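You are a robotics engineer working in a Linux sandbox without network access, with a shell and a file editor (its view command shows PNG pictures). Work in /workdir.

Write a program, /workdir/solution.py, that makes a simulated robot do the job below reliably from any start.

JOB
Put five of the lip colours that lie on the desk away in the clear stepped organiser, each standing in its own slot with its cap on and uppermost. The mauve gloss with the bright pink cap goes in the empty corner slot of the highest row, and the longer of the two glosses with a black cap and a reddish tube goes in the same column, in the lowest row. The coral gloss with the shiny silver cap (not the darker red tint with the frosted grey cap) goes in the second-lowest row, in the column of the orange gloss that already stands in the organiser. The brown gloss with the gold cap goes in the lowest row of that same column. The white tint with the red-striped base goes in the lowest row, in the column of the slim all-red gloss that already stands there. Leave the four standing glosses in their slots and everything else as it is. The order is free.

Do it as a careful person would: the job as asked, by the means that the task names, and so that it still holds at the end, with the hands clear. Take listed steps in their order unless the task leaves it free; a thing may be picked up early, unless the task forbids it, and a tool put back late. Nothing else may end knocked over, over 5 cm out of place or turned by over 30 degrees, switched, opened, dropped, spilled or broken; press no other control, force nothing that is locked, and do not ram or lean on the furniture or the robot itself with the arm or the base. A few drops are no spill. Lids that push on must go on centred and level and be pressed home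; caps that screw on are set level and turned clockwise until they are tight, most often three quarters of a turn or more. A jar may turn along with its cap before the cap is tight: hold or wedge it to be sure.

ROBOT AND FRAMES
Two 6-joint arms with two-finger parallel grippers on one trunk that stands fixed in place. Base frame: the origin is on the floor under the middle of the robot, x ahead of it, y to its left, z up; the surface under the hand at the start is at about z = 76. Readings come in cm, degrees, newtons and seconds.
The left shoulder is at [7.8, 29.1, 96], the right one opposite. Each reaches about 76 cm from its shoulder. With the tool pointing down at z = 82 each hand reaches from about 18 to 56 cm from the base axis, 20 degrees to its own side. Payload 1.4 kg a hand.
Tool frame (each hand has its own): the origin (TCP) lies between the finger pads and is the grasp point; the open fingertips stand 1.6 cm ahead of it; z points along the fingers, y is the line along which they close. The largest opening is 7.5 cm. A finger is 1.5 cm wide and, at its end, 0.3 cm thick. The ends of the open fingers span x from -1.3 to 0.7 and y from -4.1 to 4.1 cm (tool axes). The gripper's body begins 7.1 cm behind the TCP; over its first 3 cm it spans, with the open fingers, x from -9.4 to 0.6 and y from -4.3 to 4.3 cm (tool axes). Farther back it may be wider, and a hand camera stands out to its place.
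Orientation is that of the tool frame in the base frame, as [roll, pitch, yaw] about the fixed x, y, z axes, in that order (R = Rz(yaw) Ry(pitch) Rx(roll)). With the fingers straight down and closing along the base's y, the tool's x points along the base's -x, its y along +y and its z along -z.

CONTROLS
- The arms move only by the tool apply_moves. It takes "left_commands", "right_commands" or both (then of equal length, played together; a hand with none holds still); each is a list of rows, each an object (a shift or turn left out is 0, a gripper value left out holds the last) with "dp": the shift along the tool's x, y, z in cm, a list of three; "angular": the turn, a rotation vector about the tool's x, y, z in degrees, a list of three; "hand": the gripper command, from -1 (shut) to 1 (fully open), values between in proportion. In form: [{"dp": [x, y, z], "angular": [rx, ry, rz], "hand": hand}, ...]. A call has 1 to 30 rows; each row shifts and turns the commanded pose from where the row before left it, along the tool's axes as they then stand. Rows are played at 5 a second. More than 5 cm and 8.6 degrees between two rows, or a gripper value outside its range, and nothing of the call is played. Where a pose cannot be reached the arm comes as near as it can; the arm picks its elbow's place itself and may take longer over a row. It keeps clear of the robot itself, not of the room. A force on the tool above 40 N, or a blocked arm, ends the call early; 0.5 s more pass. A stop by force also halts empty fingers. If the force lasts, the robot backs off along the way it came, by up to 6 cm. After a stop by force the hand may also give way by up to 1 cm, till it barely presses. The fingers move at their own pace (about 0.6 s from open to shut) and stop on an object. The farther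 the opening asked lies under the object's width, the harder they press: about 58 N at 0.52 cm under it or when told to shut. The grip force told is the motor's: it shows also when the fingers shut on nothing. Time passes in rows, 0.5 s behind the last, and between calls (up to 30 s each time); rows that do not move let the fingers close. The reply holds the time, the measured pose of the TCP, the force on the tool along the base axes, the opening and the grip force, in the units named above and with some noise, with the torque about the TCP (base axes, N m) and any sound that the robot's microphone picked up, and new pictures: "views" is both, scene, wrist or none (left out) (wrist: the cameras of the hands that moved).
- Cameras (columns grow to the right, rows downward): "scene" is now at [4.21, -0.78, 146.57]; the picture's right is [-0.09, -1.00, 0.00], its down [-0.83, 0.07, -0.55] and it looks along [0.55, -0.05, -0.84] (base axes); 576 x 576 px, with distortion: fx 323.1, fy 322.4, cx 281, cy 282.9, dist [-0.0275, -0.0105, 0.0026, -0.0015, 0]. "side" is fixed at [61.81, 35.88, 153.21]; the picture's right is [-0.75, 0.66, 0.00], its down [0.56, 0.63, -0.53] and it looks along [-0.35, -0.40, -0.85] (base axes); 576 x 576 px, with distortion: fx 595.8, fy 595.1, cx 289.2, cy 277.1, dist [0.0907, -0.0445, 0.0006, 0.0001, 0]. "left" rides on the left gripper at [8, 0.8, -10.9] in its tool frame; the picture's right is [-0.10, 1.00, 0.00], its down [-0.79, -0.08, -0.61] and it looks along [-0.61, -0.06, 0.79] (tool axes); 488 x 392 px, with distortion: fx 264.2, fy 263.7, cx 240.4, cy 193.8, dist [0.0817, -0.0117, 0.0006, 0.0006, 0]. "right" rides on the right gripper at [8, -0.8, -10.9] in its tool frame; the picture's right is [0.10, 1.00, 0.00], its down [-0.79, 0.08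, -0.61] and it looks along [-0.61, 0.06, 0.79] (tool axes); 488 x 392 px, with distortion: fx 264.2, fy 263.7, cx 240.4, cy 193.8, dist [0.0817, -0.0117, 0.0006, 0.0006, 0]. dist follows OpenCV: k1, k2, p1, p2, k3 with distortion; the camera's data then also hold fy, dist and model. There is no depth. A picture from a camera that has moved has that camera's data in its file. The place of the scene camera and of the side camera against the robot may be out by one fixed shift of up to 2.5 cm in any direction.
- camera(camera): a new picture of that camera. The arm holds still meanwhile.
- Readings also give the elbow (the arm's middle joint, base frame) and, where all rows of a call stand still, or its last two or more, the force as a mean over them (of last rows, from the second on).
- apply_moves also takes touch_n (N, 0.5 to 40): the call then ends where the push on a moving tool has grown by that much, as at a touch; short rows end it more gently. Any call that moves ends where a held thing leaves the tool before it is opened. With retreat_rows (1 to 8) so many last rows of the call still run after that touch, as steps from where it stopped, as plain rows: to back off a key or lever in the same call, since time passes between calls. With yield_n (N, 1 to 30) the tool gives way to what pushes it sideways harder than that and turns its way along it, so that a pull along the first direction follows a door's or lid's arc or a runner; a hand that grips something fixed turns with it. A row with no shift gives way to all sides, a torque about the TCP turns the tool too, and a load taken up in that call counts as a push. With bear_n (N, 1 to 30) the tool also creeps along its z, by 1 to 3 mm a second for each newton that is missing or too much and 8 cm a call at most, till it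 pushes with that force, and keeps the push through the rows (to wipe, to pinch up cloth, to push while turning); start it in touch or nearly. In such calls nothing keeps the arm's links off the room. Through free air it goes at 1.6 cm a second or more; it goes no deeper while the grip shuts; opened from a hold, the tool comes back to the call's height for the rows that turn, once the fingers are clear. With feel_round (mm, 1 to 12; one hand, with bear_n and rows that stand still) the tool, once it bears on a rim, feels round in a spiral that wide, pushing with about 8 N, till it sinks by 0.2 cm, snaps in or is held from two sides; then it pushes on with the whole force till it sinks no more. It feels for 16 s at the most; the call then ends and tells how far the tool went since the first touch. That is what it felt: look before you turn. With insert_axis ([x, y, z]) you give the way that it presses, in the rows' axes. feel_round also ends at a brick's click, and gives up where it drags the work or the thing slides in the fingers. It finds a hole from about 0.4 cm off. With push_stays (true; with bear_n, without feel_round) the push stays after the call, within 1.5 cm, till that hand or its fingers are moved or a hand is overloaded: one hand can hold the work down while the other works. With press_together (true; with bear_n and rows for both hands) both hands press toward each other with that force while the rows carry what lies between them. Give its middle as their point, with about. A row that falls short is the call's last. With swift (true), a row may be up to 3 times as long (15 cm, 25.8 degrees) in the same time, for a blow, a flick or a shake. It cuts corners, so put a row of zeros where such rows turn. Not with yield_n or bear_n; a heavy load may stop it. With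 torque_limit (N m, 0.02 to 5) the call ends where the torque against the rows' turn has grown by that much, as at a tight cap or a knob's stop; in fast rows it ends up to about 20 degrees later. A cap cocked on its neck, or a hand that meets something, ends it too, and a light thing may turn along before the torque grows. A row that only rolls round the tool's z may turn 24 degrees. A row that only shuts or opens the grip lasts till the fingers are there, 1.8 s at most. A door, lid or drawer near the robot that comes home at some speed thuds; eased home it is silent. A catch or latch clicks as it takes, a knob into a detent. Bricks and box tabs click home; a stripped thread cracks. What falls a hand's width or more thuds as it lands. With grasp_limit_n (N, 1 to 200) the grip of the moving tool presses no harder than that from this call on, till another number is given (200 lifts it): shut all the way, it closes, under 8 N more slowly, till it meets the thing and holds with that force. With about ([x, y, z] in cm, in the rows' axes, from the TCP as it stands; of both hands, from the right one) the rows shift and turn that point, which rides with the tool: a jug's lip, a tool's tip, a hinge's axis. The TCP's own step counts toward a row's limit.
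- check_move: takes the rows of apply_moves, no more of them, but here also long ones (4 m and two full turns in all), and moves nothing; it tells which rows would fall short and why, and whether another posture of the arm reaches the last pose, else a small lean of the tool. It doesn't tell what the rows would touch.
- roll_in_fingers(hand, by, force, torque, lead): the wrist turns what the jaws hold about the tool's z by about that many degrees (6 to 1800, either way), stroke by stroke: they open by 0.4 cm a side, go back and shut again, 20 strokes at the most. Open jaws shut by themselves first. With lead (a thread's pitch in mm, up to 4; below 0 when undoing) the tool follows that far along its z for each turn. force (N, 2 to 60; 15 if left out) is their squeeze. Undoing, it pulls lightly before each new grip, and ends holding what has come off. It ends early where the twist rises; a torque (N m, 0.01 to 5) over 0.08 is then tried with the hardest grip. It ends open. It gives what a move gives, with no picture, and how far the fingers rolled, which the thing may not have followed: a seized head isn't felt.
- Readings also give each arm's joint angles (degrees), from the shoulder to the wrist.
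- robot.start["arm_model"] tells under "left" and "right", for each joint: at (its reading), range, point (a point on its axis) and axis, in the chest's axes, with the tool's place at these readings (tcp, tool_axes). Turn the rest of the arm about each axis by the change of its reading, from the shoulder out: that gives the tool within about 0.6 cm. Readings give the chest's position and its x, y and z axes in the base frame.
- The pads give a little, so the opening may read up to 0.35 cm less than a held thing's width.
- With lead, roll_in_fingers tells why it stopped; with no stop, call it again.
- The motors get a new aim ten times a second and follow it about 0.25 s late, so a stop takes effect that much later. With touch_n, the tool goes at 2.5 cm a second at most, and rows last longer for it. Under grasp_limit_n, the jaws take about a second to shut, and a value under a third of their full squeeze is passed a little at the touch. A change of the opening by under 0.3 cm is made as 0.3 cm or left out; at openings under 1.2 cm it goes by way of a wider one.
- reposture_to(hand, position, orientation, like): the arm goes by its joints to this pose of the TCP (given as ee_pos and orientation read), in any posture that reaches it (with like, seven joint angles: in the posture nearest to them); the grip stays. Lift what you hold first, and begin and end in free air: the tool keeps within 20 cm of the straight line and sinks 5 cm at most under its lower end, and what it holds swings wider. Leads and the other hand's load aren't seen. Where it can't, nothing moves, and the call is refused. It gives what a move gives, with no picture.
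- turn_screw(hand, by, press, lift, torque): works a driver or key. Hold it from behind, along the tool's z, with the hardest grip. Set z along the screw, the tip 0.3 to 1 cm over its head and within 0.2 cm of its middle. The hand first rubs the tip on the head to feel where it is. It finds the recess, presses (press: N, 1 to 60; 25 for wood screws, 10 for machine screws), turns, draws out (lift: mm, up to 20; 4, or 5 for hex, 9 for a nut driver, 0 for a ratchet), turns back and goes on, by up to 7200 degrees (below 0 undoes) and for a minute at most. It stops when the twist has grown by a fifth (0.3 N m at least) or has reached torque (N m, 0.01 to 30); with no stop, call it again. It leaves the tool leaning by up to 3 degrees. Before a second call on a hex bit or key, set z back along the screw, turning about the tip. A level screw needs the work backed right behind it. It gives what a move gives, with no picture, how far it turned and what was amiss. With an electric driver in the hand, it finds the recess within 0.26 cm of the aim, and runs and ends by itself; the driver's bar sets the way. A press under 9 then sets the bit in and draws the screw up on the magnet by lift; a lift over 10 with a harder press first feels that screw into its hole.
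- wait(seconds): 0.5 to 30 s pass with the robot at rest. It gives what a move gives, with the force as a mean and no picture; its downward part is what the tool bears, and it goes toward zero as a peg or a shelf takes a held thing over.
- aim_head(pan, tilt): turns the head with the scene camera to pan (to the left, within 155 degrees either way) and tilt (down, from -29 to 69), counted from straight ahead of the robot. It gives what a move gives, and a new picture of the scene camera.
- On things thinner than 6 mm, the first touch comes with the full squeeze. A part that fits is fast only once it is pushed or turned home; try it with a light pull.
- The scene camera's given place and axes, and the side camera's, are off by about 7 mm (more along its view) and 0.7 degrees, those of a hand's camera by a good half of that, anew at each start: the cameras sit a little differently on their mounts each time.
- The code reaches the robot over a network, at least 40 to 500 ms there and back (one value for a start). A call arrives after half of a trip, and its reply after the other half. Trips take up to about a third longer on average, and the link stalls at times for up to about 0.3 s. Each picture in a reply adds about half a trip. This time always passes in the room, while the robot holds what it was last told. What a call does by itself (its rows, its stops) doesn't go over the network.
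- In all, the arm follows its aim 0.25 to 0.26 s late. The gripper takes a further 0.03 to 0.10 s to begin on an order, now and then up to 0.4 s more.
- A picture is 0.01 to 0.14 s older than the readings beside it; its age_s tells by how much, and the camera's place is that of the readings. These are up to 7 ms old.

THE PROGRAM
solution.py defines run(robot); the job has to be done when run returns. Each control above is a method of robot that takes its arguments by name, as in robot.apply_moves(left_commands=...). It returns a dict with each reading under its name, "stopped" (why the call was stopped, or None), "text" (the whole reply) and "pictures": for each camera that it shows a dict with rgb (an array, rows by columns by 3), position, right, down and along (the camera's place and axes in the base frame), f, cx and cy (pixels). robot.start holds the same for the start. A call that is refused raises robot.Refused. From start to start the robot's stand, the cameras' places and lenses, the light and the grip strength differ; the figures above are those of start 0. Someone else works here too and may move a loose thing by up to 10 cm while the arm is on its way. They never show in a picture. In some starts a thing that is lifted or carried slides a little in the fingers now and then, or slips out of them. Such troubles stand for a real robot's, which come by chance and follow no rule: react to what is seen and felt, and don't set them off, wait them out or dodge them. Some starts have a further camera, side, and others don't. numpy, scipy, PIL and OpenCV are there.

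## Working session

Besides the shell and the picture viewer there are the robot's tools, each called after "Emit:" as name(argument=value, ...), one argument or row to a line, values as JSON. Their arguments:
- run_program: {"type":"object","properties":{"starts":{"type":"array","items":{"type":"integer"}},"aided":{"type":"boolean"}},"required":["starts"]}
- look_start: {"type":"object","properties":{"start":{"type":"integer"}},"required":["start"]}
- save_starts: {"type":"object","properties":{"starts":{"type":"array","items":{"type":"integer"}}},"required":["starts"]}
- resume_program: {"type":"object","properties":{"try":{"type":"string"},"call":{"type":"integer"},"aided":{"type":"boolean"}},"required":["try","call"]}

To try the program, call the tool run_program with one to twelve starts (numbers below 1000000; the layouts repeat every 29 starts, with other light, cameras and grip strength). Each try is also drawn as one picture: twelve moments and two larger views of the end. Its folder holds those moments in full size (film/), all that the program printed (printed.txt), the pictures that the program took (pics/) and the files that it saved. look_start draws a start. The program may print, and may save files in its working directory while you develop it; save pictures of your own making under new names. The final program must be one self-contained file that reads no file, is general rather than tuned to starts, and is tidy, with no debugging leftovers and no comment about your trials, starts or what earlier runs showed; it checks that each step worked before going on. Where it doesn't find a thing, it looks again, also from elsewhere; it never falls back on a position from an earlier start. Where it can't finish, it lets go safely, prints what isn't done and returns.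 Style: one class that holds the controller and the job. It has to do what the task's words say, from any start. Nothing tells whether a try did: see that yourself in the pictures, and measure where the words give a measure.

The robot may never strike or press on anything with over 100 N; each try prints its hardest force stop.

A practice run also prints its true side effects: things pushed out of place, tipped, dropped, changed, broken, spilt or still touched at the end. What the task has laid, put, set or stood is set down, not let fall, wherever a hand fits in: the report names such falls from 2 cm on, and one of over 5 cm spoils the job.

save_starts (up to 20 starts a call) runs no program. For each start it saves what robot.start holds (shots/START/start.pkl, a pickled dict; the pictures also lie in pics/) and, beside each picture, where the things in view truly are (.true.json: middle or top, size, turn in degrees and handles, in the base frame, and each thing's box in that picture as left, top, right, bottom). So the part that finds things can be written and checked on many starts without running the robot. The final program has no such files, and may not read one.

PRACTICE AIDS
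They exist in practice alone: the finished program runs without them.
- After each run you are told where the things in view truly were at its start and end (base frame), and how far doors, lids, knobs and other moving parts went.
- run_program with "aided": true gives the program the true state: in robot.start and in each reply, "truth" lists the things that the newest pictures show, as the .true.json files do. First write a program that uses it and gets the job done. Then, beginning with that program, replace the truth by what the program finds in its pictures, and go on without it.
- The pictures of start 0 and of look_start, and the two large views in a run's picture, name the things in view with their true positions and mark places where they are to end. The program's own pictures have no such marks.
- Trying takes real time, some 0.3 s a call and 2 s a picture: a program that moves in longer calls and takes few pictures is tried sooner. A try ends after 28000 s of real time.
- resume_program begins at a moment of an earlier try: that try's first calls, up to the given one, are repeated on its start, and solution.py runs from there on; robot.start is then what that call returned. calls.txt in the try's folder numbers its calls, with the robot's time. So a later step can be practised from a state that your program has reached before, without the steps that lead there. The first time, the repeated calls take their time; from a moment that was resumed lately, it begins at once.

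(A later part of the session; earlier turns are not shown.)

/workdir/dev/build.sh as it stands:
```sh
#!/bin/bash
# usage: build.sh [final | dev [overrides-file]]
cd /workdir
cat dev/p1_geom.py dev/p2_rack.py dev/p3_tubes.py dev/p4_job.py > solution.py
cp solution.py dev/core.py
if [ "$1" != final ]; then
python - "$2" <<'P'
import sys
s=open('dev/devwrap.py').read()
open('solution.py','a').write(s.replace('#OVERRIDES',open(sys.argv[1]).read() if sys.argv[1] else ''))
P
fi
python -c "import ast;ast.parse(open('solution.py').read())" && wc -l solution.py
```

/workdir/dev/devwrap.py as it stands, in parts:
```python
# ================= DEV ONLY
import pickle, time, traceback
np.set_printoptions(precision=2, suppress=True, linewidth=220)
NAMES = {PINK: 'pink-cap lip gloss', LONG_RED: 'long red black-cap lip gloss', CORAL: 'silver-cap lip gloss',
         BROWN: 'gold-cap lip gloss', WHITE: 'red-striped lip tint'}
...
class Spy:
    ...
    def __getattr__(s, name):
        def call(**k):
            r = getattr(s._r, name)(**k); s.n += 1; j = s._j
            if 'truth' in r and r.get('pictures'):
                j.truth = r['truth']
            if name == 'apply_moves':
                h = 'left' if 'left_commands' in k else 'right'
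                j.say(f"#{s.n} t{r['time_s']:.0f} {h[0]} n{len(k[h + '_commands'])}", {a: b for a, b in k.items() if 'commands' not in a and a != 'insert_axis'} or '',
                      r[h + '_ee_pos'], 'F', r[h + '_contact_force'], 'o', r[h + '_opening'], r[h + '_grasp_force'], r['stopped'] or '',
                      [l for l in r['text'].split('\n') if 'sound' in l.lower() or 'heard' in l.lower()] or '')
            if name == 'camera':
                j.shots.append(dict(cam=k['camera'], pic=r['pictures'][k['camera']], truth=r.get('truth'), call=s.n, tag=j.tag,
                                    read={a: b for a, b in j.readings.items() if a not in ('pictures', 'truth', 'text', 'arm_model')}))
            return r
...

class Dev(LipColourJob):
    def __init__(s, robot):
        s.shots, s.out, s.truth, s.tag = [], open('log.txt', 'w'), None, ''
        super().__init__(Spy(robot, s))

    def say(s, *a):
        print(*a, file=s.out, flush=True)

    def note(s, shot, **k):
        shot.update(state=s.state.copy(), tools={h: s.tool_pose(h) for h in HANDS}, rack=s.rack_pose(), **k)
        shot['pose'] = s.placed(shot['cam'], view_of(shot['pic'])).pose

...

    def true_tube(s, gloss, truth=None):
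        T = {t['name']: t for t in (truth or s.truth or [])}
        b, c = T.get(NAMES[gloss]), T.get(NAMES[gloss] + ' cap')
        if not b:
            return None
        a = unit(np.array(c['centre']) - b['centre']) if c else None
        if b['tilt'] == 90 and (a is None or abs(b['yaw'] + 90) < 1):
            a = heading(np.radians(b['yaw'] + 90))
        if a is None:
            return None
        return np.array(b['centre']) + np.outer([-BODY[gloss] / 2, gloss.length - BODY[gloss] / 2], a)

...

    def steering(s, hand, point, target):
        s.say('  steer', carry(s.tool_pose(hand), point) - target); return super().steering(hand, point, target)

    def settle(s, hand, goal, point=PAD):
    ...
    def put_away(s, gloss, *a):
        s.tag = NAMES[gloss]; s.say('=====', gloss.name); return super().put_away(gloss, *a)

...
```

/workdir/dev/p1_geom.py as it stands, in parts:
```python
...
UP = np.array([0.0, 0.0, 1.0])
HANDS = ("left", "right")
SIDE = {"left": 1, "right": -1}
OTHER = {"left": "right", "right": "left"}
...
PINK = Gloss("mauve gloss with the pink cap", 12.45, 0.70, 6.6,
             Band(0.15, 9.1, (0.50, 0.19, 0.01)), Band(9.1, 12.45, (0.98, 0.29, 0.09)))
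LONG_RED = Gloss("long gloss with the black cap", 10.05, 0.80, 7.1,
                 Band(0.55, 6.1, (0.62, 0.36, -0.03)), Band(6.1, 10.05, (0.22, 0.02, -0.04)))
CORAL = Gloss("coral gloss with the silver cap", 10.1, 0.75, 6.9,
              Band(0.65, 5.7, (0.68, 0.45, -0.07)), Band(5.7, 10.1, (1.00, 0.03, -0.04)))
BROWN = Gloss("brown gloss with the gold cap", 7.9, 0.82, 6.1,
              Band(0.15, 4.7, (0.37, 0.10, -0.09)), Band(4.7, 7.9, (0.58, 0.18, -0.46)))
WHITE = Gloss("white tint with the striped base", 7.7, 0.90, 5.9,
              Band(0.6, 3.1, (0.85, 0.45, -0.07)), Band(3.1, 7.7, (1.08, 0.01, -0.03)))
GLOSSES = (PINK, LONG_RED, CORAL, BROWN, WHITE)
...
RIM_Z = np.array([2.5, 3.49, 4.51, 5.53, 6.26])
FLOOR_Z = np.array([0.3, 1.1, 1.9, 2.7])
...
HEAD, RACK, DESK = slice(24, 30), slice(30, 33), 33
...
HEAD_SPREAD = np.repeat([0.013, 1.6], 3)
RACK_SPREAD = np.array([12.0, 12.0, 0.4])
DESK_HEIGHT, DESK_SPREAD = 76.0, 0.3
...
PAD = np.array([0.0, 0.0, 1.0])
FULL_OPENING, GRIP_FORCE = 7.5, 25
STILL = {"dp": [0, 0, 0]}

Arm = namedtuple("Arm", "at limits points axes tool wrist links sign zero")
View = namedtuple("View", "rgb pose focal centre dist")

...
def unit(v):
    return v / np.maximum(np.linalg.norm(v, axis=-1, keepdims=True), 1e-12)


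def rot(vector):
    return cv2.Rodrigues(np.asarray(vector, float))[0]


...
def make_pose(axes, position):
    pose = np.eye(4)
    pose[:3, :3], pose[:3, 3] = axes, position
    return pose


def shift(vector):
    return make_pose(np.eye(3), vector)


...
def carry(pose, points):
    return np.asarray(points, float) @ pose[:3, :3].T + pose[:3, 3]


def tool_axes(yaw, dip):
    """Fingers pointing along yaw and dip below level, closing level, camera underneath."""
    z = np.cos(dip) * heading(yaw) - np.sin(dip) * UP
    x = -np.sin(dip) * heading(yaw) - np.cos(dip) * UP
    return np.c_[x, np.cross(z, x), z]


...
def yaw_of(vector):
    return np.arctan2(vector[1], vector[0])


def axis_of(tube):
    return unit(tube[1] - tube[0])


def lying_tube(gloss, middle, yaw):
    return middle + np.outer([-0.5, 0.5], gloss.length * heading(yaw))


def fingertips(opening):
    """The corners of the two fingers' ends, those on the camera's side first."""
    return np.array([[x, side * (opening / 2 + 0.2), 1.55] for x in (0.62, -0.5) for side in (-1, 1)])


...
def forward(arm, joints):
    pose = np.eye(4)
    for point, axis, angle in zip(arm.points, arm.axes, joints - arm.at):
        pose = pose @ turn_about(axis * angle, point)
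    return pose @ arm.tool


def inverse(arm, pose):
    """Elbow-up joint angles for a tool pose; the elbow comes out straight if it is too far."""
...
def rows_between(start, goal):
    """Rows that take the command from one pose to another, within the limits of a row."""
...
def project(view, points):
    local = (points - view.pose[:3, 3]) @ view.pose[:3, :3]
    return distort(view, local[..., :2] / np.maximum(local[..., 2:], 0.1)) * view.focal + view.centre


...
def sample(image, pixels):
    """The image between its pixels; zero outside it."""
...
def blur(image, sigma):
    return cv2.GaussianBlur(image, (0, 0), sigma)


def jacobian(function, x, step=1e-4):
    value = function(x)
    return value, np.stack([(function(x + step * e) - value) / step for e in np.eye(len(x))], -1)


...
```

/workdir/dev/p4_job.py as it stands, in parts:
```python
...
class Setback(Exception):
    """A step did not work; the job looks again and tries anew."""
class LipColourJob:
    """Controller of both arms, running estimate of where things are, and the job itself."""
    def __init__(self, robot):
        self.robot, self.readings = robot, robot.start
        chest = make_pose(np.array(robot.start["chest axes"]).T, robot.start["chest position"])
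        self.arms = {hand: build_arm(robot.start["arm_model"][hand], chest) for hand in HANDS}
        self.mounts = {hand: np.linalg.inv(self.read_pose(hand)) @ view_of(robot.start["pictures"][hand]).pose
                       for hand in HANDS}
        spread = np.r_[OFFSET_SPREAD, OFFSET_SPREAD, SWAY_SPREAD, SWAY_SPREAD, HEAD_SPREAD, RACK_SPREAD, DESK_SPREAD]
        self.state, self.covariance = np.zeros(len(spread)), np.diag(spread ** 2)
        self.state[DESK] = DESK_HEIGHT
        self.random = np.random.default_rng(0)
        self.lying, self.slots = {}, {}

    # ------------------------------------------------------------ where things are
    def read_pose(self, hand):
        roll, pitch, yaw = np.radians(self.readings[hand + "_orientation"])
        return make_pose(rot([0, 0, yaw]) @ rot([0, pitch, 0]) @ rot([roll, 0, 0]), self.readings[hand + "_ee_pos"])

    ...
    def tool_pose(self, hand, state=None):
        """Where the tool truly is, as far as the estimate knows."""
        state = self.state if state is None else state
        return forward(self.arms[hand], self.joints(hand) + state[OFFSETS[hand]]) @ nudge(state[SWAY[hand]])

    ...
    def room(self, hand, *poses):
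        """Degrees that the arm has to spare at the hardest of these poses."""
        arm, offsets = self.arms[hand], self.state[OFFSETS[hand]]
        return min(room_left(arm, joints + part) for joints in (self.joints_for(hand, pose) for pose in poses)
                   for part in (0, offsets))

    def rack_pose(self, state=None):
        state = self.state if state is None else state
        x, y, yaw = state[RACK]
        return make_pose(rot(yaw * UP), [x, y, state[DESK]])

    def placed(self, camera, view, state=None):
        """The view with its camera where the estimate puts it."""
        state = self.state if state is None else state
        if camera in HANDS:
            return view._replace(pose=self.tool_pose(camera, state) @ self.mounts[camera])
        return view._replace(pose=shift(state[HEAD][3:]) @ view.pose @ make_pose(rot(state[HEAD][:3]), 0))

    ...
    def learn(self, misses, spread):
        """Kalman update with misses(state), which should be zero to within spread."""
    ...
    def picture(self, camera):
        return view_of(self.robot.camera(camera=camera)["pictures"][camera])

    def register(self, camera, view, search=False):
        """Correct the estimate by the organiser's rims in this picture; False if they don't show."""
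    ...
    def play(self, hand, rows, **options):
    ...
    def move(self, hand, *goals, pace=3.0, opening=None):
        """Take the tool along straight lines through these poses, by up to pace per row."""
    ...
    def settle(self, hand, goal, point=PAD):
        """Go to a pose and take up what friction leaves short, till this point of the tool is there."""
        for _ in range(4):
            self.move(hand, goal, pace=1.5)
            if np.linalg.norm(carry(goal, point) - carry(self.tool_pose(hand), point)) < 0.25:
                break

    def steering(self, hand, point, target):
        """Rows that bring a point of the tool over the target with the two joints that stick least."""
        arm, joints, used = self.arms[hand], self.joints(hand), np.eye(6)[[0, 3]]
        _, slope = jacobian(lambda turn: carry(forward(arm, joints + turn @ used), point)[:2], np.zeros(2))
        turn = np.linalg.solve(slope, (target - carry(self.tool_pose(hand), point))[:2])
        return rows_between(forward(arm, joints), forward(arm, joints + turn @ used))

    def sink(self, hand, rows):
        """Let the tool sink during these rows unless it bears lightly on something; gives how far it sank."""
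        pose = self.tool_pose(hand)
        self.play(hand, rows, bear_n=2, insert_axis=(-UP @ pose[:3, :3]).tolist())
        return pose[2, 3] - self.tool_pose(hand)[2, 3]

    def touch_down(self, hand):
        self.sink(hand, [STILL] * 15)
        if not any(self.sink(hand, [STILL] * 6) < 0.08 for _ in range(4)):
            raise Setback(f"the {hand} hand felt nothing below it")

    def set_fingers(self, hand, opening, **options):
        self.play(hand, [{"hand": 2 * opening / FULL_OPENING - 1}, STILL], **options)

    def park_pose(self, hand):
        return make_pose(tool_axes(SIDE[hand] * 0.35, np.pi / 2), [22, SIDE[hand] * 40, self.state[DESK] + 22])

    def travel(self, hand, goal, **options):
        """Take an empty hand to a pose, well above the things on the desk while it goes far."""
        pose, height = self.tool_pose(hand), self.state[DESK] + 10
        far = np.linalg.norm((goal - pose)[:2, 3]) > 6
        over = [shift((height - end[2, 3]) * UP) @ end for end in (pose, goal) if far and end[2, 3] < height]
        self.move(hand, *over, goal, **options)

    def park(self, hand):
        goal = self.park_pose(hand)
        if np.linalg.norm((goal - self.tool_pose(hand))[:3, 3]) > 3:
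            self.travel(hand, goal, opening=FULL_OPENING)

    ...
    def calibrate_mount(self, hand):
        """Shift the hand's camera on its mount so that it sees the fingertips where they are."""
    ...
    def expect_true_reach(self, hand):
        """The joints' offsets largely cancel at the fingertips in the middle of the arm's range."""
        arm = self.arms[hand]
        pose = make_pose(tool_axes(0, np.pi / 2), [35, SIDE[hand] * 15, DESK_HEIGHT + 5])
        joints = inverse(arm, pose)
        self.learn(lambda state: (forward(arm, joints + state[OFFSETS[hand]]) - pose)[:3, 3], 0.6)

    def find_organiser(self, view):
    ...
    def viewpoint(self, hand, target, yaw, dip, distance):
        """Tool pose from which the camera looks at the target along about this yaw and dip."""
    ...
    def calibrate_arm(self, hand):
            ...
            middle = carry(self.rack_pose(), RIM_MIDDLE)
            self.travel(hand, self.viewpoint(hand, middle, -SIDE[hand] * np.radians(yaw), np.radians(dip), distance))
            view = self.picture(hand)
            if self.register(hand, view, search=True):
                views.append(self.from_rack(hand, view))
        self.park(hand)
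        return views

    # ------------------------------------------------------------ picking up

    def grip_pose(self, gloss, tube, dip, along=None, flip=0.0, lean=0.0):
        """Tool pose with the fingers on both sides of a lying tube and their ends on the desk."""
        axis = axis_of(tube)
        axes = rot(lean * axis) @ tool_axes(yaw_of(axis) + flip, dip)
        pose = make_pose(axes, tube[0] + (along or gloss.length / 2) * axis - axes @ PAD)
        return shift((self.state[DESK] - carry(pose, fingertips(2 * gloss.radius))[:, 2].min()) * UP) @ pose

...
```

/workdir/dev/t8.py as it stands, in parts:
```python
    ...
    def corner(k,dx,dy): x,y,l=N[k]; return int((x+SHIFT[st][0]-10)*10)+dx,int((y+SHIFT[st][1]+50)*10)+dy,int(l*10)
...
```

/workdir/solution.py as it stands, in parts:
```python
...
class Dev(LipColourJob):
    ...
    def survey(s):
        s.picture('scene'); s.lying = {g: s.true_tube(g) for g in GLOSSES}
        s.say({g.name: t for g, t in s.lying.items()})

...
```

View /workdir/viz/a.png

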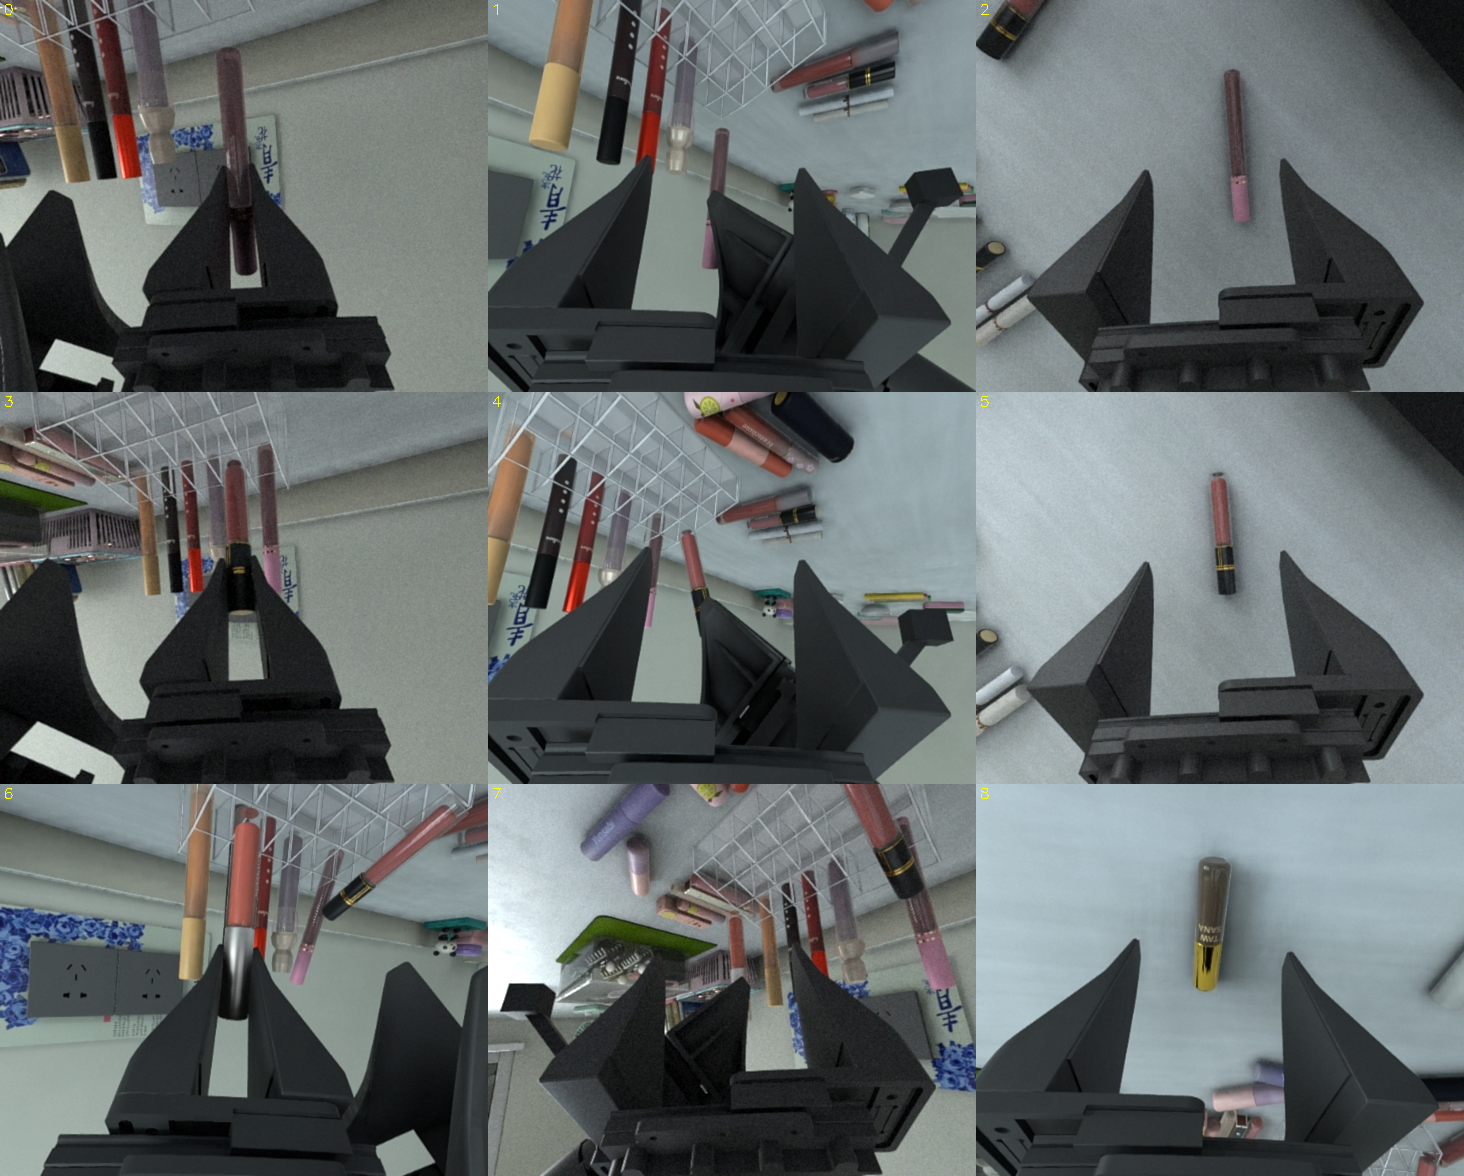

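```bash
cd /workdir; python - <<'E'
s=open('dev/p4_job.py').read()
a=s.index("    def sink(self"); b=s.index("    def set_fingers")
s=s[:a]+'''    def touch_down(self, hand):
        """Let the tool sink until it bears lightly on something."""
        for count in (14, 6, 6, 6, 6, 6):
            pose = self.tool_pose(hand)
            self.play(hand, [STILL] * count, bear_n=2, insert_axis=(-UP @ pose[:3, :3]).tolist())
            if pose[2, 3] - self.tool_pose(hand)[2, 3] < 0.08:
                return
        raise Setback(f"the {hand} hand felt nothing below it")

'''+s[b:]
a=s.index("    def steering(self"); b=s.index("    def touch_down")
s=s[:a]+'''    def steer(self, hand, point, way):
        """Move a point of the tool a short way; its level part goes by the two joints that stick least."""
        arm, used = self.arms[hand], np.eye(6)[[0, 3]]
        joints = inverse(arm, shift(way[2] * UP) @ self.read_pose(hand))
        _, slope = jacobian(lambda turn: carry(forward(arm, joints + turn @ used), point)[:2], np.zeros(2))
        aim = forward(arm, joints + np.linalg.solve(slope, way[:2]) @ used)
        self.play(hand, rows_between(self.read_pose(hand), aim) + [STILL])

'''+s[b:]
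a=s.index("    # ------------------------------------------------------------ picking up")
s=s[:a]+'''    def survey(self):
        """Park the arms and map the bare desk from the head's picture, which it gives."""
        for hand in HANDS:
            self.park(hand)
        view = self.placed("scene", self.picture("scene"))
        self.bare = bare_desk(view, self.state[DESK])
        return view

    def clearance(self, points, gloss):
        """Distance from each of these points to anything on the desk but this gloss, seen from above."""
        return clearance(self.bare, points, self.surveyed, gloss.radius + 1.2)

    # ------------------------------------------------------------ picking up

    def grip_pose(self, gloss, tube, grip):
        """Tool pose with the fingers on both sides of a lying tube and their ends on the desk."""
        axis = axis_of(tube)
        axes = rot(grip.lean * axis) @ tool_axes(yaw_of(axis) + grip.turn, grip.dip)
        pose = make_pose(axes, tube[0] + grip.along * axis - axes @ PAD)
        return shift((self.state[DESK] - carry(pose, fingertips(2 * gloss.radius))[:, 2].min()) * UP) @ pose

    def reaches(self, hand, gloss, tube, grip):
        pose = self.grip_pose(gloss, tube, grip)
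        return self.room(hand, pose) > 5 and self.room(hand, shift(LOOK_HEIGHTS[0] * UP) @ pose) > 3

    def holds(self, hand, gloss):
        return abs(self.opening(hand) - 2 * gloss.radius) < 0.5

    def pick(self, hand, gloss, tube, grip):
        """Take a lying tube and lift it a little; gives the tube in the tool's frame."""
        for height in LOOK_HEIGHTS:
            self.travel(hand, shift(height * UP) @ self.grip_pose(gloss, tube, grip), opening=FULL_OPENING)
            expected, tube = tube, self.look_down(hand, gloss, tube)
            if tube is None or np.abs(tube - expected).max() > 0.5 * height:
                raise Setback(f"the {gloss.name} is no longer where it was")
        self.set_fingers(hand, 2 * gloss.radius + 1.8)
        self.settle(hand, shift(0.8 * UP) @ self.grip_pose(gloss, tube, grip))
        self.touch_down(hand)

        def gap(state):
            return carry(self.tool_pose(hand, state), fingertips(self.opening(hand)))[:, 2:].min(0) - state[DESK]

        if gap(self.state) > 1.0:
            raise Setback(f"something is in the way beside the {gloss.name}")
        self.set_fingers(hand, 0.0, grasp_limit_n=GRIP_FORCE)
        held = carry(np.linalg.inv(self.tool_pose(hand)), tube - gap(self.state) * -UP) * [1, 0, 1]
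        self.learn(gap, 0.15)
        self.taken_from[hand] = self.tool_pose(hand)
        self.move(hand, shift(2.5 * UP) @ self.tool_pose(hand), pace=1.0)
        if not self.holds(hand, gloss):
            raise Setback(f"the fingers missed the {gloss.name}")
        return held

    def lay_down(self, hand, gloss, pose):
        """Bring the held tube down on the desk with the tool in this pose, and let go of it."""
        self.move(hand, shift(2.5 * UP) @ pose, pace=2.0)
        self.settle(hand, shift(1.2 * UP) @ pose)
        self.touch_down(hand)
        self.set_fingers(hand, 2 * gloss.radius + 1.0)
        self.move(hand, shift(4.0 * UP) @ self.tool_pose(hand), pace=1.5)

    def slanted_grip(self, hand, gloss):
        """The grip, as slanted as the arm's reach allows, with which the tube can be stood in its slot."""
        tube = lying_tube(gloss, self.state[DESK] * UP + gloss.radius * UP, 0.0)
        for slant in np.radians(range(35, 21, -2)):
            grip = Grip(gloss.grip, np.pi / 2 + slant, 0.0, 0.0)
            held = carry(np.linalg.inv(self.grip_pose(gloss, tube, grip)), tube)
            if self.can_insert(hand, gloss, held, 6):
                return grip
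        return None

    def is_ready(self, hand, gloss, tube, grip):
        """Whether the slanted grip is in reach here, with bare desk under the gripper's low body."""
        if not self.reaches(hand, gloss, tube, grip):
            return False
        return self.clearance(carry(self.grip_pose(gloss, tube, grip), UNDERSIDE), gloss).min() > 1.5

    def upright_grips(self, gloss, tube):
        """Grips from above, those first that have room for the fingers and tilt the least."""
        def cost(grip):
            fingers = carry(self.grip_pose(gloss, tube, grip), fingertips(2 * gloss.radius + 1.8))
            cramped = max(0.0, 1.0 - self.clearance(fingers, gloss).min())
            return cramped + abs(grip.dip - np.pi / 2) + 2 * abs(grip.lean) + 0.05 * abs(grip.along - gloss.length / 2)

        return sorted(itertools.starmap(Grip, itertools.product(
            gloss.length / 2 + np.array([0, -1.5, 1.5]), np.radians([90, 80, 70, 60]), (0.0, np.pi),
            np.radians([0, -10, 10, -20, 20]))), key=cost)

    def spots(self, hand, gloss):
        """Tubes lying on bare desk, those first that lie best for this hand's slanted grip."""
        places = np.array(list(itertools.product(range(26, 47, 4), range(-33, 40, 4), range(-130, 230, 20))), float)
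        places = places[np.linalg.norm((places - [30, 27, 50]) / [1, 1, 3], axis=1).argsort()]
        places *= [1, SIDE[hand], SIDE[hand]]
        tubes = np.array([lying_tube(gloss, np.array([x, y, self.state[DESK] + gloss.radius]), np.radians(yaw))
                          for x, y, yaw in places])
        return tubes[self.clearance(np.linspace(tubes[:, 0], tubes[:, 1], 5), gloss).min(0) > 3.5]

    def lay_out(self, placer, gloss, tube, slanted):
        """Move the tube to a spot where it is ready for the slanted grip, or else toward one."""
        ways = [(hand, grip) for grip in self.upright_grips(gloss, tube) for hand in (placer, OTHER[placer])
                if self.reaches(hand, gloss, tube, grip)]
        ways = sorted(ways[:8], key=lambda way: way[0] != placer)
        spots = self.spots(placer, gloss)
        ready = [spot for spot in spots[:60] if self.is_ready(placer, gloss, spot, slanted)]
        for (hand, grip), spot in itertools.chain(itertools.product(ways, ready),
                                                  ((way, spot) for spot in spots for way in ways)):
            if self.reaches(hand, gloss, spot, grip):
                self.park(OTHER[hand])
                self.pick(hand, gloss, tube, grip)
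                self.lay_down(hand, gloss, self.grip_pose(gloss, spot, grip))
                return spot
        raise Setback(f"the {gloss.name} is out of reach")

    # ------------------------------------------------------------ putting in

    def slot_floor(self, gloss):
        return carry(self.rack_pose(), slot_floor(*self.slots[gloss]))

    def rim_heights(self, gloss):
        """How far the slot's front and back rims stand above its floor."""
        row = self.slots[gloss][0]
        return RIM_Z[row:row + 2] - FLOOR_Z[row]

    def standing_pose(self, hand, gloss, held, height):
        """Tool pose that holds the tube upright with its bottom this high over its slot's floor."""
        bottom, axis = self.slot_floor(gloss) + height * UP, axis_of(held)
        axes = tool_axes(yaw_of(bottom - self.arms[hand].points[0]), np.arctan2(-axis[2], -axis[0]))
        axes = rot(np.cross(axes @ axis, UP)) @ axes
        return make_pose(axes, bottom - axes @ held[0])

    def can_insert(self, hand, gloss, held, spare):
        """Whether the arm reaches all the way down, with its camera above the things on the desk."""
        high, low = (self.standing_pose(hand, gloss, held, height) for height in (self.rim_heights(gloss)[1] + HOVER, 0))
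        return self.room(hand, high, low) > spare and (low @ self.mounts[hand])[2, 3] > self.state[DESK] + 4.5

    def bottom_miss(self, hand, gloss, held):
        """From the middle of the slot's floor to the held tube's bottom."""
        return carry(self.tool_pose(hand), held[0]) - self.slot_floor(gloss)

    def line_up(self, hand, gloss, held):
        """Hold the tube upright over its slot, as both hands see it; gives the tube in the tool's frame."""
        for _ in range(4):
            held = self.sight_held(hand, gloss, held)
            if not self.can_insert(hand, gloss, held, 2):
                raise Setback(f"the {gloss.name} has slid too far in the fingers")
            hover = self.standing_pose(hand, gloss, held, self.rim_heights(gloss)[1] + HOVER)
            if np.abs(carry(hover, held) - carry(self.tool_pose(hand), held))[:, :2].max() < 0.6:
                return held
            self.settle(hand, hover, held[0])
        raise Setback(f"the {gloss.name} would not line up with its slot")

    def lower(self, hand, gloss, held, height, patience=3):
        """Steer the tube's bottom down to this height over the floor; False if something holds it up."""
        stalled = 0
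        while (miss := self.bottom_miss(hand, gloss, held))[2] > height + 0.1:
            step = min(0.4, miss[2] - height + 0.05)
            self.steer(hand, held[0], np.r_[-0.6 * miss[:2], -step])
            stalled = max(0, stalled + step - (miss - self.bottom_miss(hand, gloss, held))[2] - 0.03)
            if stalled > patience:
                return False
        return True

    def insert(self, hand, gloss, held):
        front, back = self.rim_heights(gloss)
        hover = self.standing_pose(hand, gloss, held, back + HOVER)
        self.move(hand, shift(1.5 * UP - 6.0 * unit(hover[:3, 2] * [1, 1, 0])) @ hover, hover, pace=2.0)
        for _ in range(4):
            held = self.line_up(hand, gloss, held)
            self.lower(hand, gloss, held, back + 0.6, 2.5)
            held = self.sight_held(hand, gloss, held)
            miss = self.bottom_miss(hand, gloss, held)
            if np.linalg.norm(miss[:2]) < 0.45 and self.lower(hand, gloss, held, front - 0.9, 0.7):
                self.lower(hand, gloss, held, 0.0, 0.4)
                return
            self.covariance[RACK, RACK] += np.diag(RACK_NUDGE ** 2)
            self.move(hand, shift((back + HOVER + 0.5 - self.bottom_miss(hand, gloss, held)[2]) * UP) @ self.tool_pose(hand),
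                      pace=1.0)
        raise Setback(f"the {gloss.name} would not go into its slot")

    def let_go(self, hand, gloss):
        self.set_fingers(hand, 2 * gloss.radius + 1.0)
        pose = self.tool_pose(hand)
        back = -unit(pose[:3, 2] * [1, 1, 0])
        self.move(hand, shift(3.0 * back + 1.0 * UP) @ pose, shift(8.0 * back + 6.0 * UP) @ pose, pace=1.0)
        self.covariance[RACK, RACK] += np.diag(RACK_NUDGE ** 2)

    def watch(self, hand, gloss):
        """Bring this hand's camera to where it sees the slot from the side, and keep its picture."""
        target = self.slot_floor(gloss) + 3.0 * UP
        self.travel(hand, self.viewpoint(hand, target, -SIDE[hand] * np.radians(48), np.radians(30), 29),
                    opening=FULL_OPENING)
        self.backdrop = self.picture(hand)
        if not self.register(hand, self.backdrop, search=True):
            raise Setback("the organiser is no longer where it was")

    # ------------------------------------------------------------ the job

    def choose_hand(self, gloss):
        """The hand that comes at the slot from outside the organiser, if it reaches, and its slanted grip."""
        leftward = self.slot_floor(gloss)[1] + 3 * slot_floor(*self.slots[gloss])[1]
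        for hand in HANDS if leftward > 0 else HANDS[::-1]:
            if grip := self.slanted_grip(hand, gloss):
                return hand, grip
        raise Setback(f"the slot for the {gloss.name} is out of reach")

    def attempt(self, gloss):
        tube = self.surveyed = self.find(gloss)
        hand, grip = self.choose_hand(gloss)
        for _ in range(3):
            if not self.is_ready(hand, gloss, tube, grip):
                tube = self.lay_out(hand, gloss, tube, grip)
        if not self.is_ready(hand, gloss, tube, grip):
            raise Setback(f"there is no room to take the {gloss.name} at a slant")
        self.watch(OTHER[hand], gloss)
        self.insert(hand, gloss, self.pick(hand, gloss, tube, grip))
        self.let_go(hand, gloss)
        self.picture(OTHER[hand])

    def recover(self, gloss):
        """Lay a tube that is still held back where it was taken, and free the hands."""
        for hand in HANDS:
            pose = self.tool_pose(hand)
            if self.holds(hand, gloss):
                high = max(0.0, self.state[DESK] + 16 - pose[2, 3]) if pose[2, 3] > self.state[DESK] + 6 else 0.0
                self.move(hand, shift(high * UP) @ pose, shift(5.0 * UP) @ self.taken_from[hand], pace=2.0)
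                self.lay_down(hand, gloss, self.taken_from[hand])
            elif self.opening(hand) < FULL_OPENING - 1:
                self.move(hand, shift(4.0 * UP) @ pose, pace=1.5)

    def put_away(self, gloss):
        for _ in range(5):
            try:
                self.attempt(gloss)
                return True
            except Setback as setback:
                print(f"Trying again: {setback}.")
                self.recover(gloss)
        return False

    def run(self):
        for hand in HANDS:
            self.expect_true_reach(hand)
            self.calibrate_mount(hand)
        self.readings = self.robot.aim_head(pan=0, tilt=55)
        view = self.picture("scene")
        self.find_organiser(view)
        views = [view for hand in HANDS for view in self.calibrate_arm(hand)]
        self.slots = {PINK: (3, 0), LONG_RED: (0, 0), CORAL: (1, 5), BROWN: (0, 5), WHITE: (0, 3)}
        for gloss in GLOSSES:
            self.put_away(gloss)
        for hand in HANDS:
            self.park(hand)


def run(robot):
    LipColourJob(robot).run()
'''
s=s.replace("        self.lying, self.slots = {}, {}\n","        self.slots, self.taken_from = {}, {}\n")
open('dev/p4_job.py','w').write(s)
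s=open('dev/p1_geom.py').read()
s=s.replace('STILL = {"dp": [0, 0, 0]}\n','''UNDERSIDE = np.array([[x, y, z] for x, z in ((0, 1), (-3, -2), (-6, -5), (-9.4, -7.1), (-9.4, -10)) for y in (-4, 0, 4)])
STILL = {"dp": [0, 0, 0]}
LOOK_HEIGHTS, HOVER = (7.5, 3.0), 2.2
''').replace("RACK_SPREAD = np.array([12.0, 12.0, 0.4])","RACK_SPREAD, RACK_NUDGE = np.array([12.0, 12.0, 0.4]), np.array([0.3, 0.3, 0.015])")
s=s.replace('View = namedtuple(','Grip = namedtuple("Grip", "along dip turn lean")\nView = namedtuple(').replace("7.5, 25","7.5, 45")
open('dev/p1_geom.py','w').write(s)
s=open('dev/devwrap.py').read()
s=s.replace('''    def steering(s, hand, point, target):
        s.say('  steer', carry(s.tool_pose(hand), point) - target); return super().steering(hand, point, target)
''','''    def steer(s, hand, point, way):
        s.quiet = True; super().steer(hand, point, way); s.quiet = False
        print(' ', carry(s.tool_pose(hand), point) - s.slot_floor(s.gloss), end='', file=s.out)

    def lower(s, *a):
        ok = super().lower(*a); s.say(' lower', ok, f'#{s.robot.n}'); return ok

    def recover(s, gloss):
        s.quiet = False; s.say('!!!!! recover', sys.exc_info()[1]); return super().recover(gloss)
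''').replace("s.tag = NAMES[gloss];","s.tag = NAMES[gloss]; s.gloss = gloss;").replace("import pickle,","import pickle, sys,")
s=s.replace("if name == 'apply_moves':","if name == 'apply_moves' and (not j.quiet or r['stopped']):").replace("class Dev(LipColourJob):\n","class Dev(LipColourJob):\n    quiet, rack_true = False, None\n\n")
s=s.replace('''                j.truth = r['truth']
''','''                j.truth = r['truth']; j.track_rack()
''')
s=s.replace('''    def true_tube(s''','''    def track_rack(s):
        T = {t['name']: t for t in s.truth}
        known = {'back row first slot': (3, 0), 'front row first slot': (0, 0), 'second row sixth slot': (1, 5), 'front row sixth slot': (0, 5), 'front row fourth slot': (0, 3)}
        P = [(slot_floor(*rc), T[n]['top'], T[n]['yaw']) for n, rc in known.items() if n in T]
        if P:
            A, B = np.array([p[0] for p in P]), np.array([p[1] for p in P]); yaw = np.radians(P[0][2] + 90)
            if len(P) > 2:
                a, b = A - A.mean(0), B - B.mean(0); yaw = np.arctan2(np.cross(a, b)[:, 2].sum(), (a * b)[:, :2].sum())
            s.rack_true = make_pose(rot(yaw * UP), (B - A @ rot(yaw * UP).T).mean(0))

    def true_tube(s''')
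s=s.replace("shot.update(state=s.state.copy(),","shot.update(rack_true=s.rack_true, state=s.state.copy(),")
open('dev/devwrap.py','w').write(s)
E
cat > dev/p3_tubes.py <<'E'


# ---------------------------------------------------------------- seeing the desk and the tubes

MAP_CORNER, MAP_STEP, MAP_SHAPE = np.array([10.0, -56.0]), 0.25, (290, 448)


def level_grid(corner, step, shape, height):
    """Points at one height, with x growing down the rows and y along the columns."""
    return np.dstack([*(corner[:, None, None] + step * np.indices(shape)), np.full(shape, height)])


def desk_colour(image, step):
    """The bare desk's colour, as it changes smoothly under a picture taken from above."""
    small = cv2.resize(image, None, fx=2 * step, fy=2 * step, interpolation=cv2.INTER_AREA)
    grey = small.mean(2)
    colour = np.ones_like(small) * np.median(small[grey >= np.median(grey[grey > 0])], axis=0)
    for tolerance, width in ((0.4, 12), (0.15, 6), (0.08, 4)):
        ratio = small / colour
        bare = ((abs(ratio.mean(2) - 1) < tolerance) & (np.ptp(ratio, axis=2) < 0.12 * ratio.mean(2)))
        bare = np.dstack([bare] * 3).astype(np.float32)
        colour = (blur(small * bare, width) + 0.01 * colour) / (blur(bare, width) + 0.01)
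    return cv2.resize(colour, image.shape[1::-1])


def tones(ratio):
    """Brightness, red over green and blue over green of colours given as a share of the desk's."""
    grey = ratio.mean(-1)
    red, green, blue = np.moveaxis(ratio, -1, 0) / (grey + 0.3)
    return np.stack([grey, red - green, blue - green], -1)


def bare_desk(view, height):
    image = sample(view.rgb, project(view, level_grid(MAP_CORNER, MAP_STEP, MAP_SHAPE, height)))
    tone = tones(blur(image, 1.2) / desk_colour(image, MAP_STEP))
    return (np.abs(tone - [1, 0, 0]) < [0.16, 0.07, 0.07]).all(2).astype(np.uint8)


def clearance(bare, points, tube, margin):
    """Distance on the desk's map from these points to anything but this tube."""
    ends = np.round((tube[:, :2] - MAP_CORNER) / MAP_STEP).astype(int)[:, ::-1].tolist()
    bare = cv2.line(bare.copy(), *ends, 1, int(2 * margin / MAP_STEP))
    distance = cv2.distanceTransform(bare, cv2.DIST_L2, 5) * MAP_STEP
    return sample(distance, (points[..., 1::-1] - MAP_CORNER[::-1]) / MAP_STEP)
E
cat > dev/ov_aided.py <<'E'
    known = {}

    def find(s, gloss):
        s.survey(); s.shots[-1]['kind'] = 'survey'; t = s.true_tube(gloss)
        s.say(f'  pic{len(s.shots) - 1} survey', None if t is None else t.ravel())
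        if t is None: t = s.true_tube(gloss, s.robot.start['truth'])
        return t

    def look_down(s, hand, gloss, tube):
        s.picture(hand); s.shots[-1].update(kind='down', expected=tube); t = s.true_tube(gloss)
        s.say(f'  pic{len(s.shots) - 1} down', None if t is None else t.ravel())
        return tube if t is None else t

    def sight_held(s, hand, gloss, held):
        tube = None
        for h in (hand, OTHER[hand]):
            s.register(h, s.picture(h)); s.shots[-1].update(kind='held', holder=hand, held=held)
            t = s.true_tube(gloss); tube = tube if t is None else t
        if tube is None:
            return held
        new = carry(np.linalg.inv(s.tool_pose(hand)) @ s.rack_pose() @ np.linalg.inv(s.rack_true), tube)
        s.say('  held', new.ravel(), 'was', held.ravel(), 'true miss', carry(np.linalg.inv(s.rack_true), tube).ravel() - np.tile(slot_floor(*s.slots[gloss]), 2))
        return new
E
dev/build.sh dev dev/ov_aided.py
```

```text
1058 solution.py
```

Emit:
run_program(
  starts=[0,3],
  aided=true,
)

```text
start 0: the program ran to its end; ended at 517 s after 310 calls; force stops 0; side effects: none; picture: runs/009_start0/film.png
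truly, at the start (base frame, cm): pink-cap lip gloss middle [32.6, 16.0, 76.7], turned -90.0 degrees; back row first slot top [63.6, 7.5, 78.7], turned -91.0 degrees; silver-cap lip gloss middle [31.2, -8.0, 76.8], turned -90.0 degrees; second row sixth slot top [58.3, -4.9, 77.1], turned -91.0 degrees; long red black-cap lip gloss middle [31.4, 8.0, 76.8], turned -90.0 degrees; front row first slot top [56.1, 7.7, 76.3], turned -91.0 degrees; red-striped lip tint middle [31.8, 0.0, 76.9], turned -90.0 degrees; front row fourth slot top [55.9, 0.2, 76.3], turned -91.0 degrees; gold-cap lip gloss middle [32.6, -16.0, 76.8], turned -90.0 degrees; front row sixth slot top [55.8, -4.8, 76.3], turned -91.0 degrees; gold-cap lip gloss cap middle [34.8, -16.0, 76.8], turned -90.0 degrees; silver-cap lip gloss cap middle [33.9, -8.0, 76.8], turned -90.0 degrees; pink-cap lip gloss cap middle [35.5, 16.0, 76.7], turned -90.0 degrees; long red black-cap lip gloss cap middle [33.9, 8.0, 76.8], turned -90.0 degrees; red-striped lip tint cap middle [34.7, 0.0, 76.9], turned -90.0 degrees; purple lip cream middle [48.1, -7.3, 76.8], turned -13.0 degrees
truly, at the end (base frame, cm): pink-cap lip gloss middle [63.7, 7.4, 83.3], turned -78.0 degrees; back row first slot top [63.6, 7.5, 78.7], turned -91.0 degrees; silver-cap lip gloss middle [58.3, -4.8, 80.3], turned -63.0 degrees; second row sixth slot top [58.3, -4.9, 77.1], turned -91.0 degrees; long red black-cap lip gloss middle [56.1, 7.5, 79.7], turned -97.0 degrees; front row first slot top [56.1, 7.7, 76.3], turned -91.0 degrees; red-striped lip tint middle [55.9, 0.3, 78.1], turned -11.0 degrees; front row fourth slot top [55.9, 0.2, 76.3], turned -91.0 degrees; gold-cap lip gloss middle [55.8, -4.7, 78.9], turned 46.0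 degrees; front row sixth slot top [55.8, -4.8, 76.3], turned -91.0 degrees; teal hair claw middle [51.8, -45.9, 78.7], turned -86.0 degrees; maroon hair claw middle [53.1, -34.1, 78.8], turned -98.0 degrees; teal hair claw jaw middle [53.8, -45.7, 78.0], turned to -0.0 degrees (shut 0.0, open 50.0); maroon hair claw jaw middle [55.1, -34.4, 78.1], turned to -0.0 degrees (shut 0.0, open 50.0); clear box lid middle [59.4, -40.2, 83.8], turned -96.0 degrees; cream hair claw middle [57.9, -43.0, 78.8], turned -102.0 degrees
truly, parts that move: teal hair claw jaw turns from 0 (shut) to 50 (open) degrees: -0 at the start, -0 to -0 on the way, -0 at the end; maroon hair claw jaw turns from 0 (shut) to 50 (open) degrees: -0 at the start, -0 to -0 on the way, -0 at the end

start 3: the program ran to its end; ended at 600 s after 341 calls; force stops 0; side effects: none; picture: runs/009_start3/film.png
truly, at the start (base frame, cm): pink-cap lip gloss middle [42.6, 16.0, 76.7], turned -90.0 degrees; back row first slot top [73.6, 7.5, 78.7], turned -91.0 degrees; silver-cap lip gloss middle [41.2, -8.0, 76.8], turned -90.0 degrees; second row sixth slot top [68.3, -4.9, 77.1], turned -91.0 degrees; long red black-cap lip gloss middle [41.4, 8.0, 76.8], turned -90.0 degrees; front row first slot top [66.1, 7.7, 76.3], turned -91.0 degrees; red-striped lip tint middle [41.8, 0.0, 76.9], turned -90.0 degrees; front row fourth slot top [65.9, 0.2, 76.3], turned -91.0 degrees; gold-cap lip gloss middle [42.6, -16.0, 76.8], turned -90.0 degrees; front row sixth slot top [65.8, -4.8, 76.3], turned -91.0 degrees; silver-cap lip gloss cap middle [43.9, -8.0, 76.8], turned -90.0 degrees; long red black-cap lip gloss cap middle [43.9, 8.0, 76.8], turned -90.0 degrees; gold-cap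 lip gloss cap middle [44.8, -16.0, 76.8], turned -90.0 degrees; red-striped lip tint cap middle [44.7, 0.0, 76.9], turned -90.0 degrees; pink-cap lip gloss cap middle [45.5, 16.0, 76.7], turned -90.0 degrees; black lipstick middle [56.8, 8.5, 77.0], turned -166.0 degrees
truly, at the end (base frame, cm): pink-cap lip gloss middle [73.8, 7.3, 83.3], turned 143.0 degrees; back row first slot top [73.6, 7.5, 78.7], turned -91.0 degrees; silver-cap lip gloss middle [68.6, -4.7, 80.3], turned -77.0 degrees; second row sixth slot top [68.3, -4.9, 77.1], turned -91.0 degrees; long red black-cap lip gloss middle [66.0, 7.6, 79.7], turned -164.0 degrees; front row first slot top [66.1, 7.7, 76.3], turned -91.0 degrees; red-striped lip tint middle [66.0, 0.3, 78.1], turned -35.0 degrees; front row fourth slot top [65.9, 0.2, 76.3], turned -91.0 degrees; gold-cap lip gloss middle [65.8, -4.7, 78.9], turned -17.0 degrees; front row sixth slot top [65.8, -4.8, 76.3], turned -91.0 degrees
truly, parts that move: maroon hair claw jaw turns from 0 (shut) to 50 (open) degrees: -0 at the start, -0 to -0 on the way, -0 at the end
Trying again: the right arm stopped in row 5 (right hand): the held thing left the tool; the commanded pose is now the measured one.
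```

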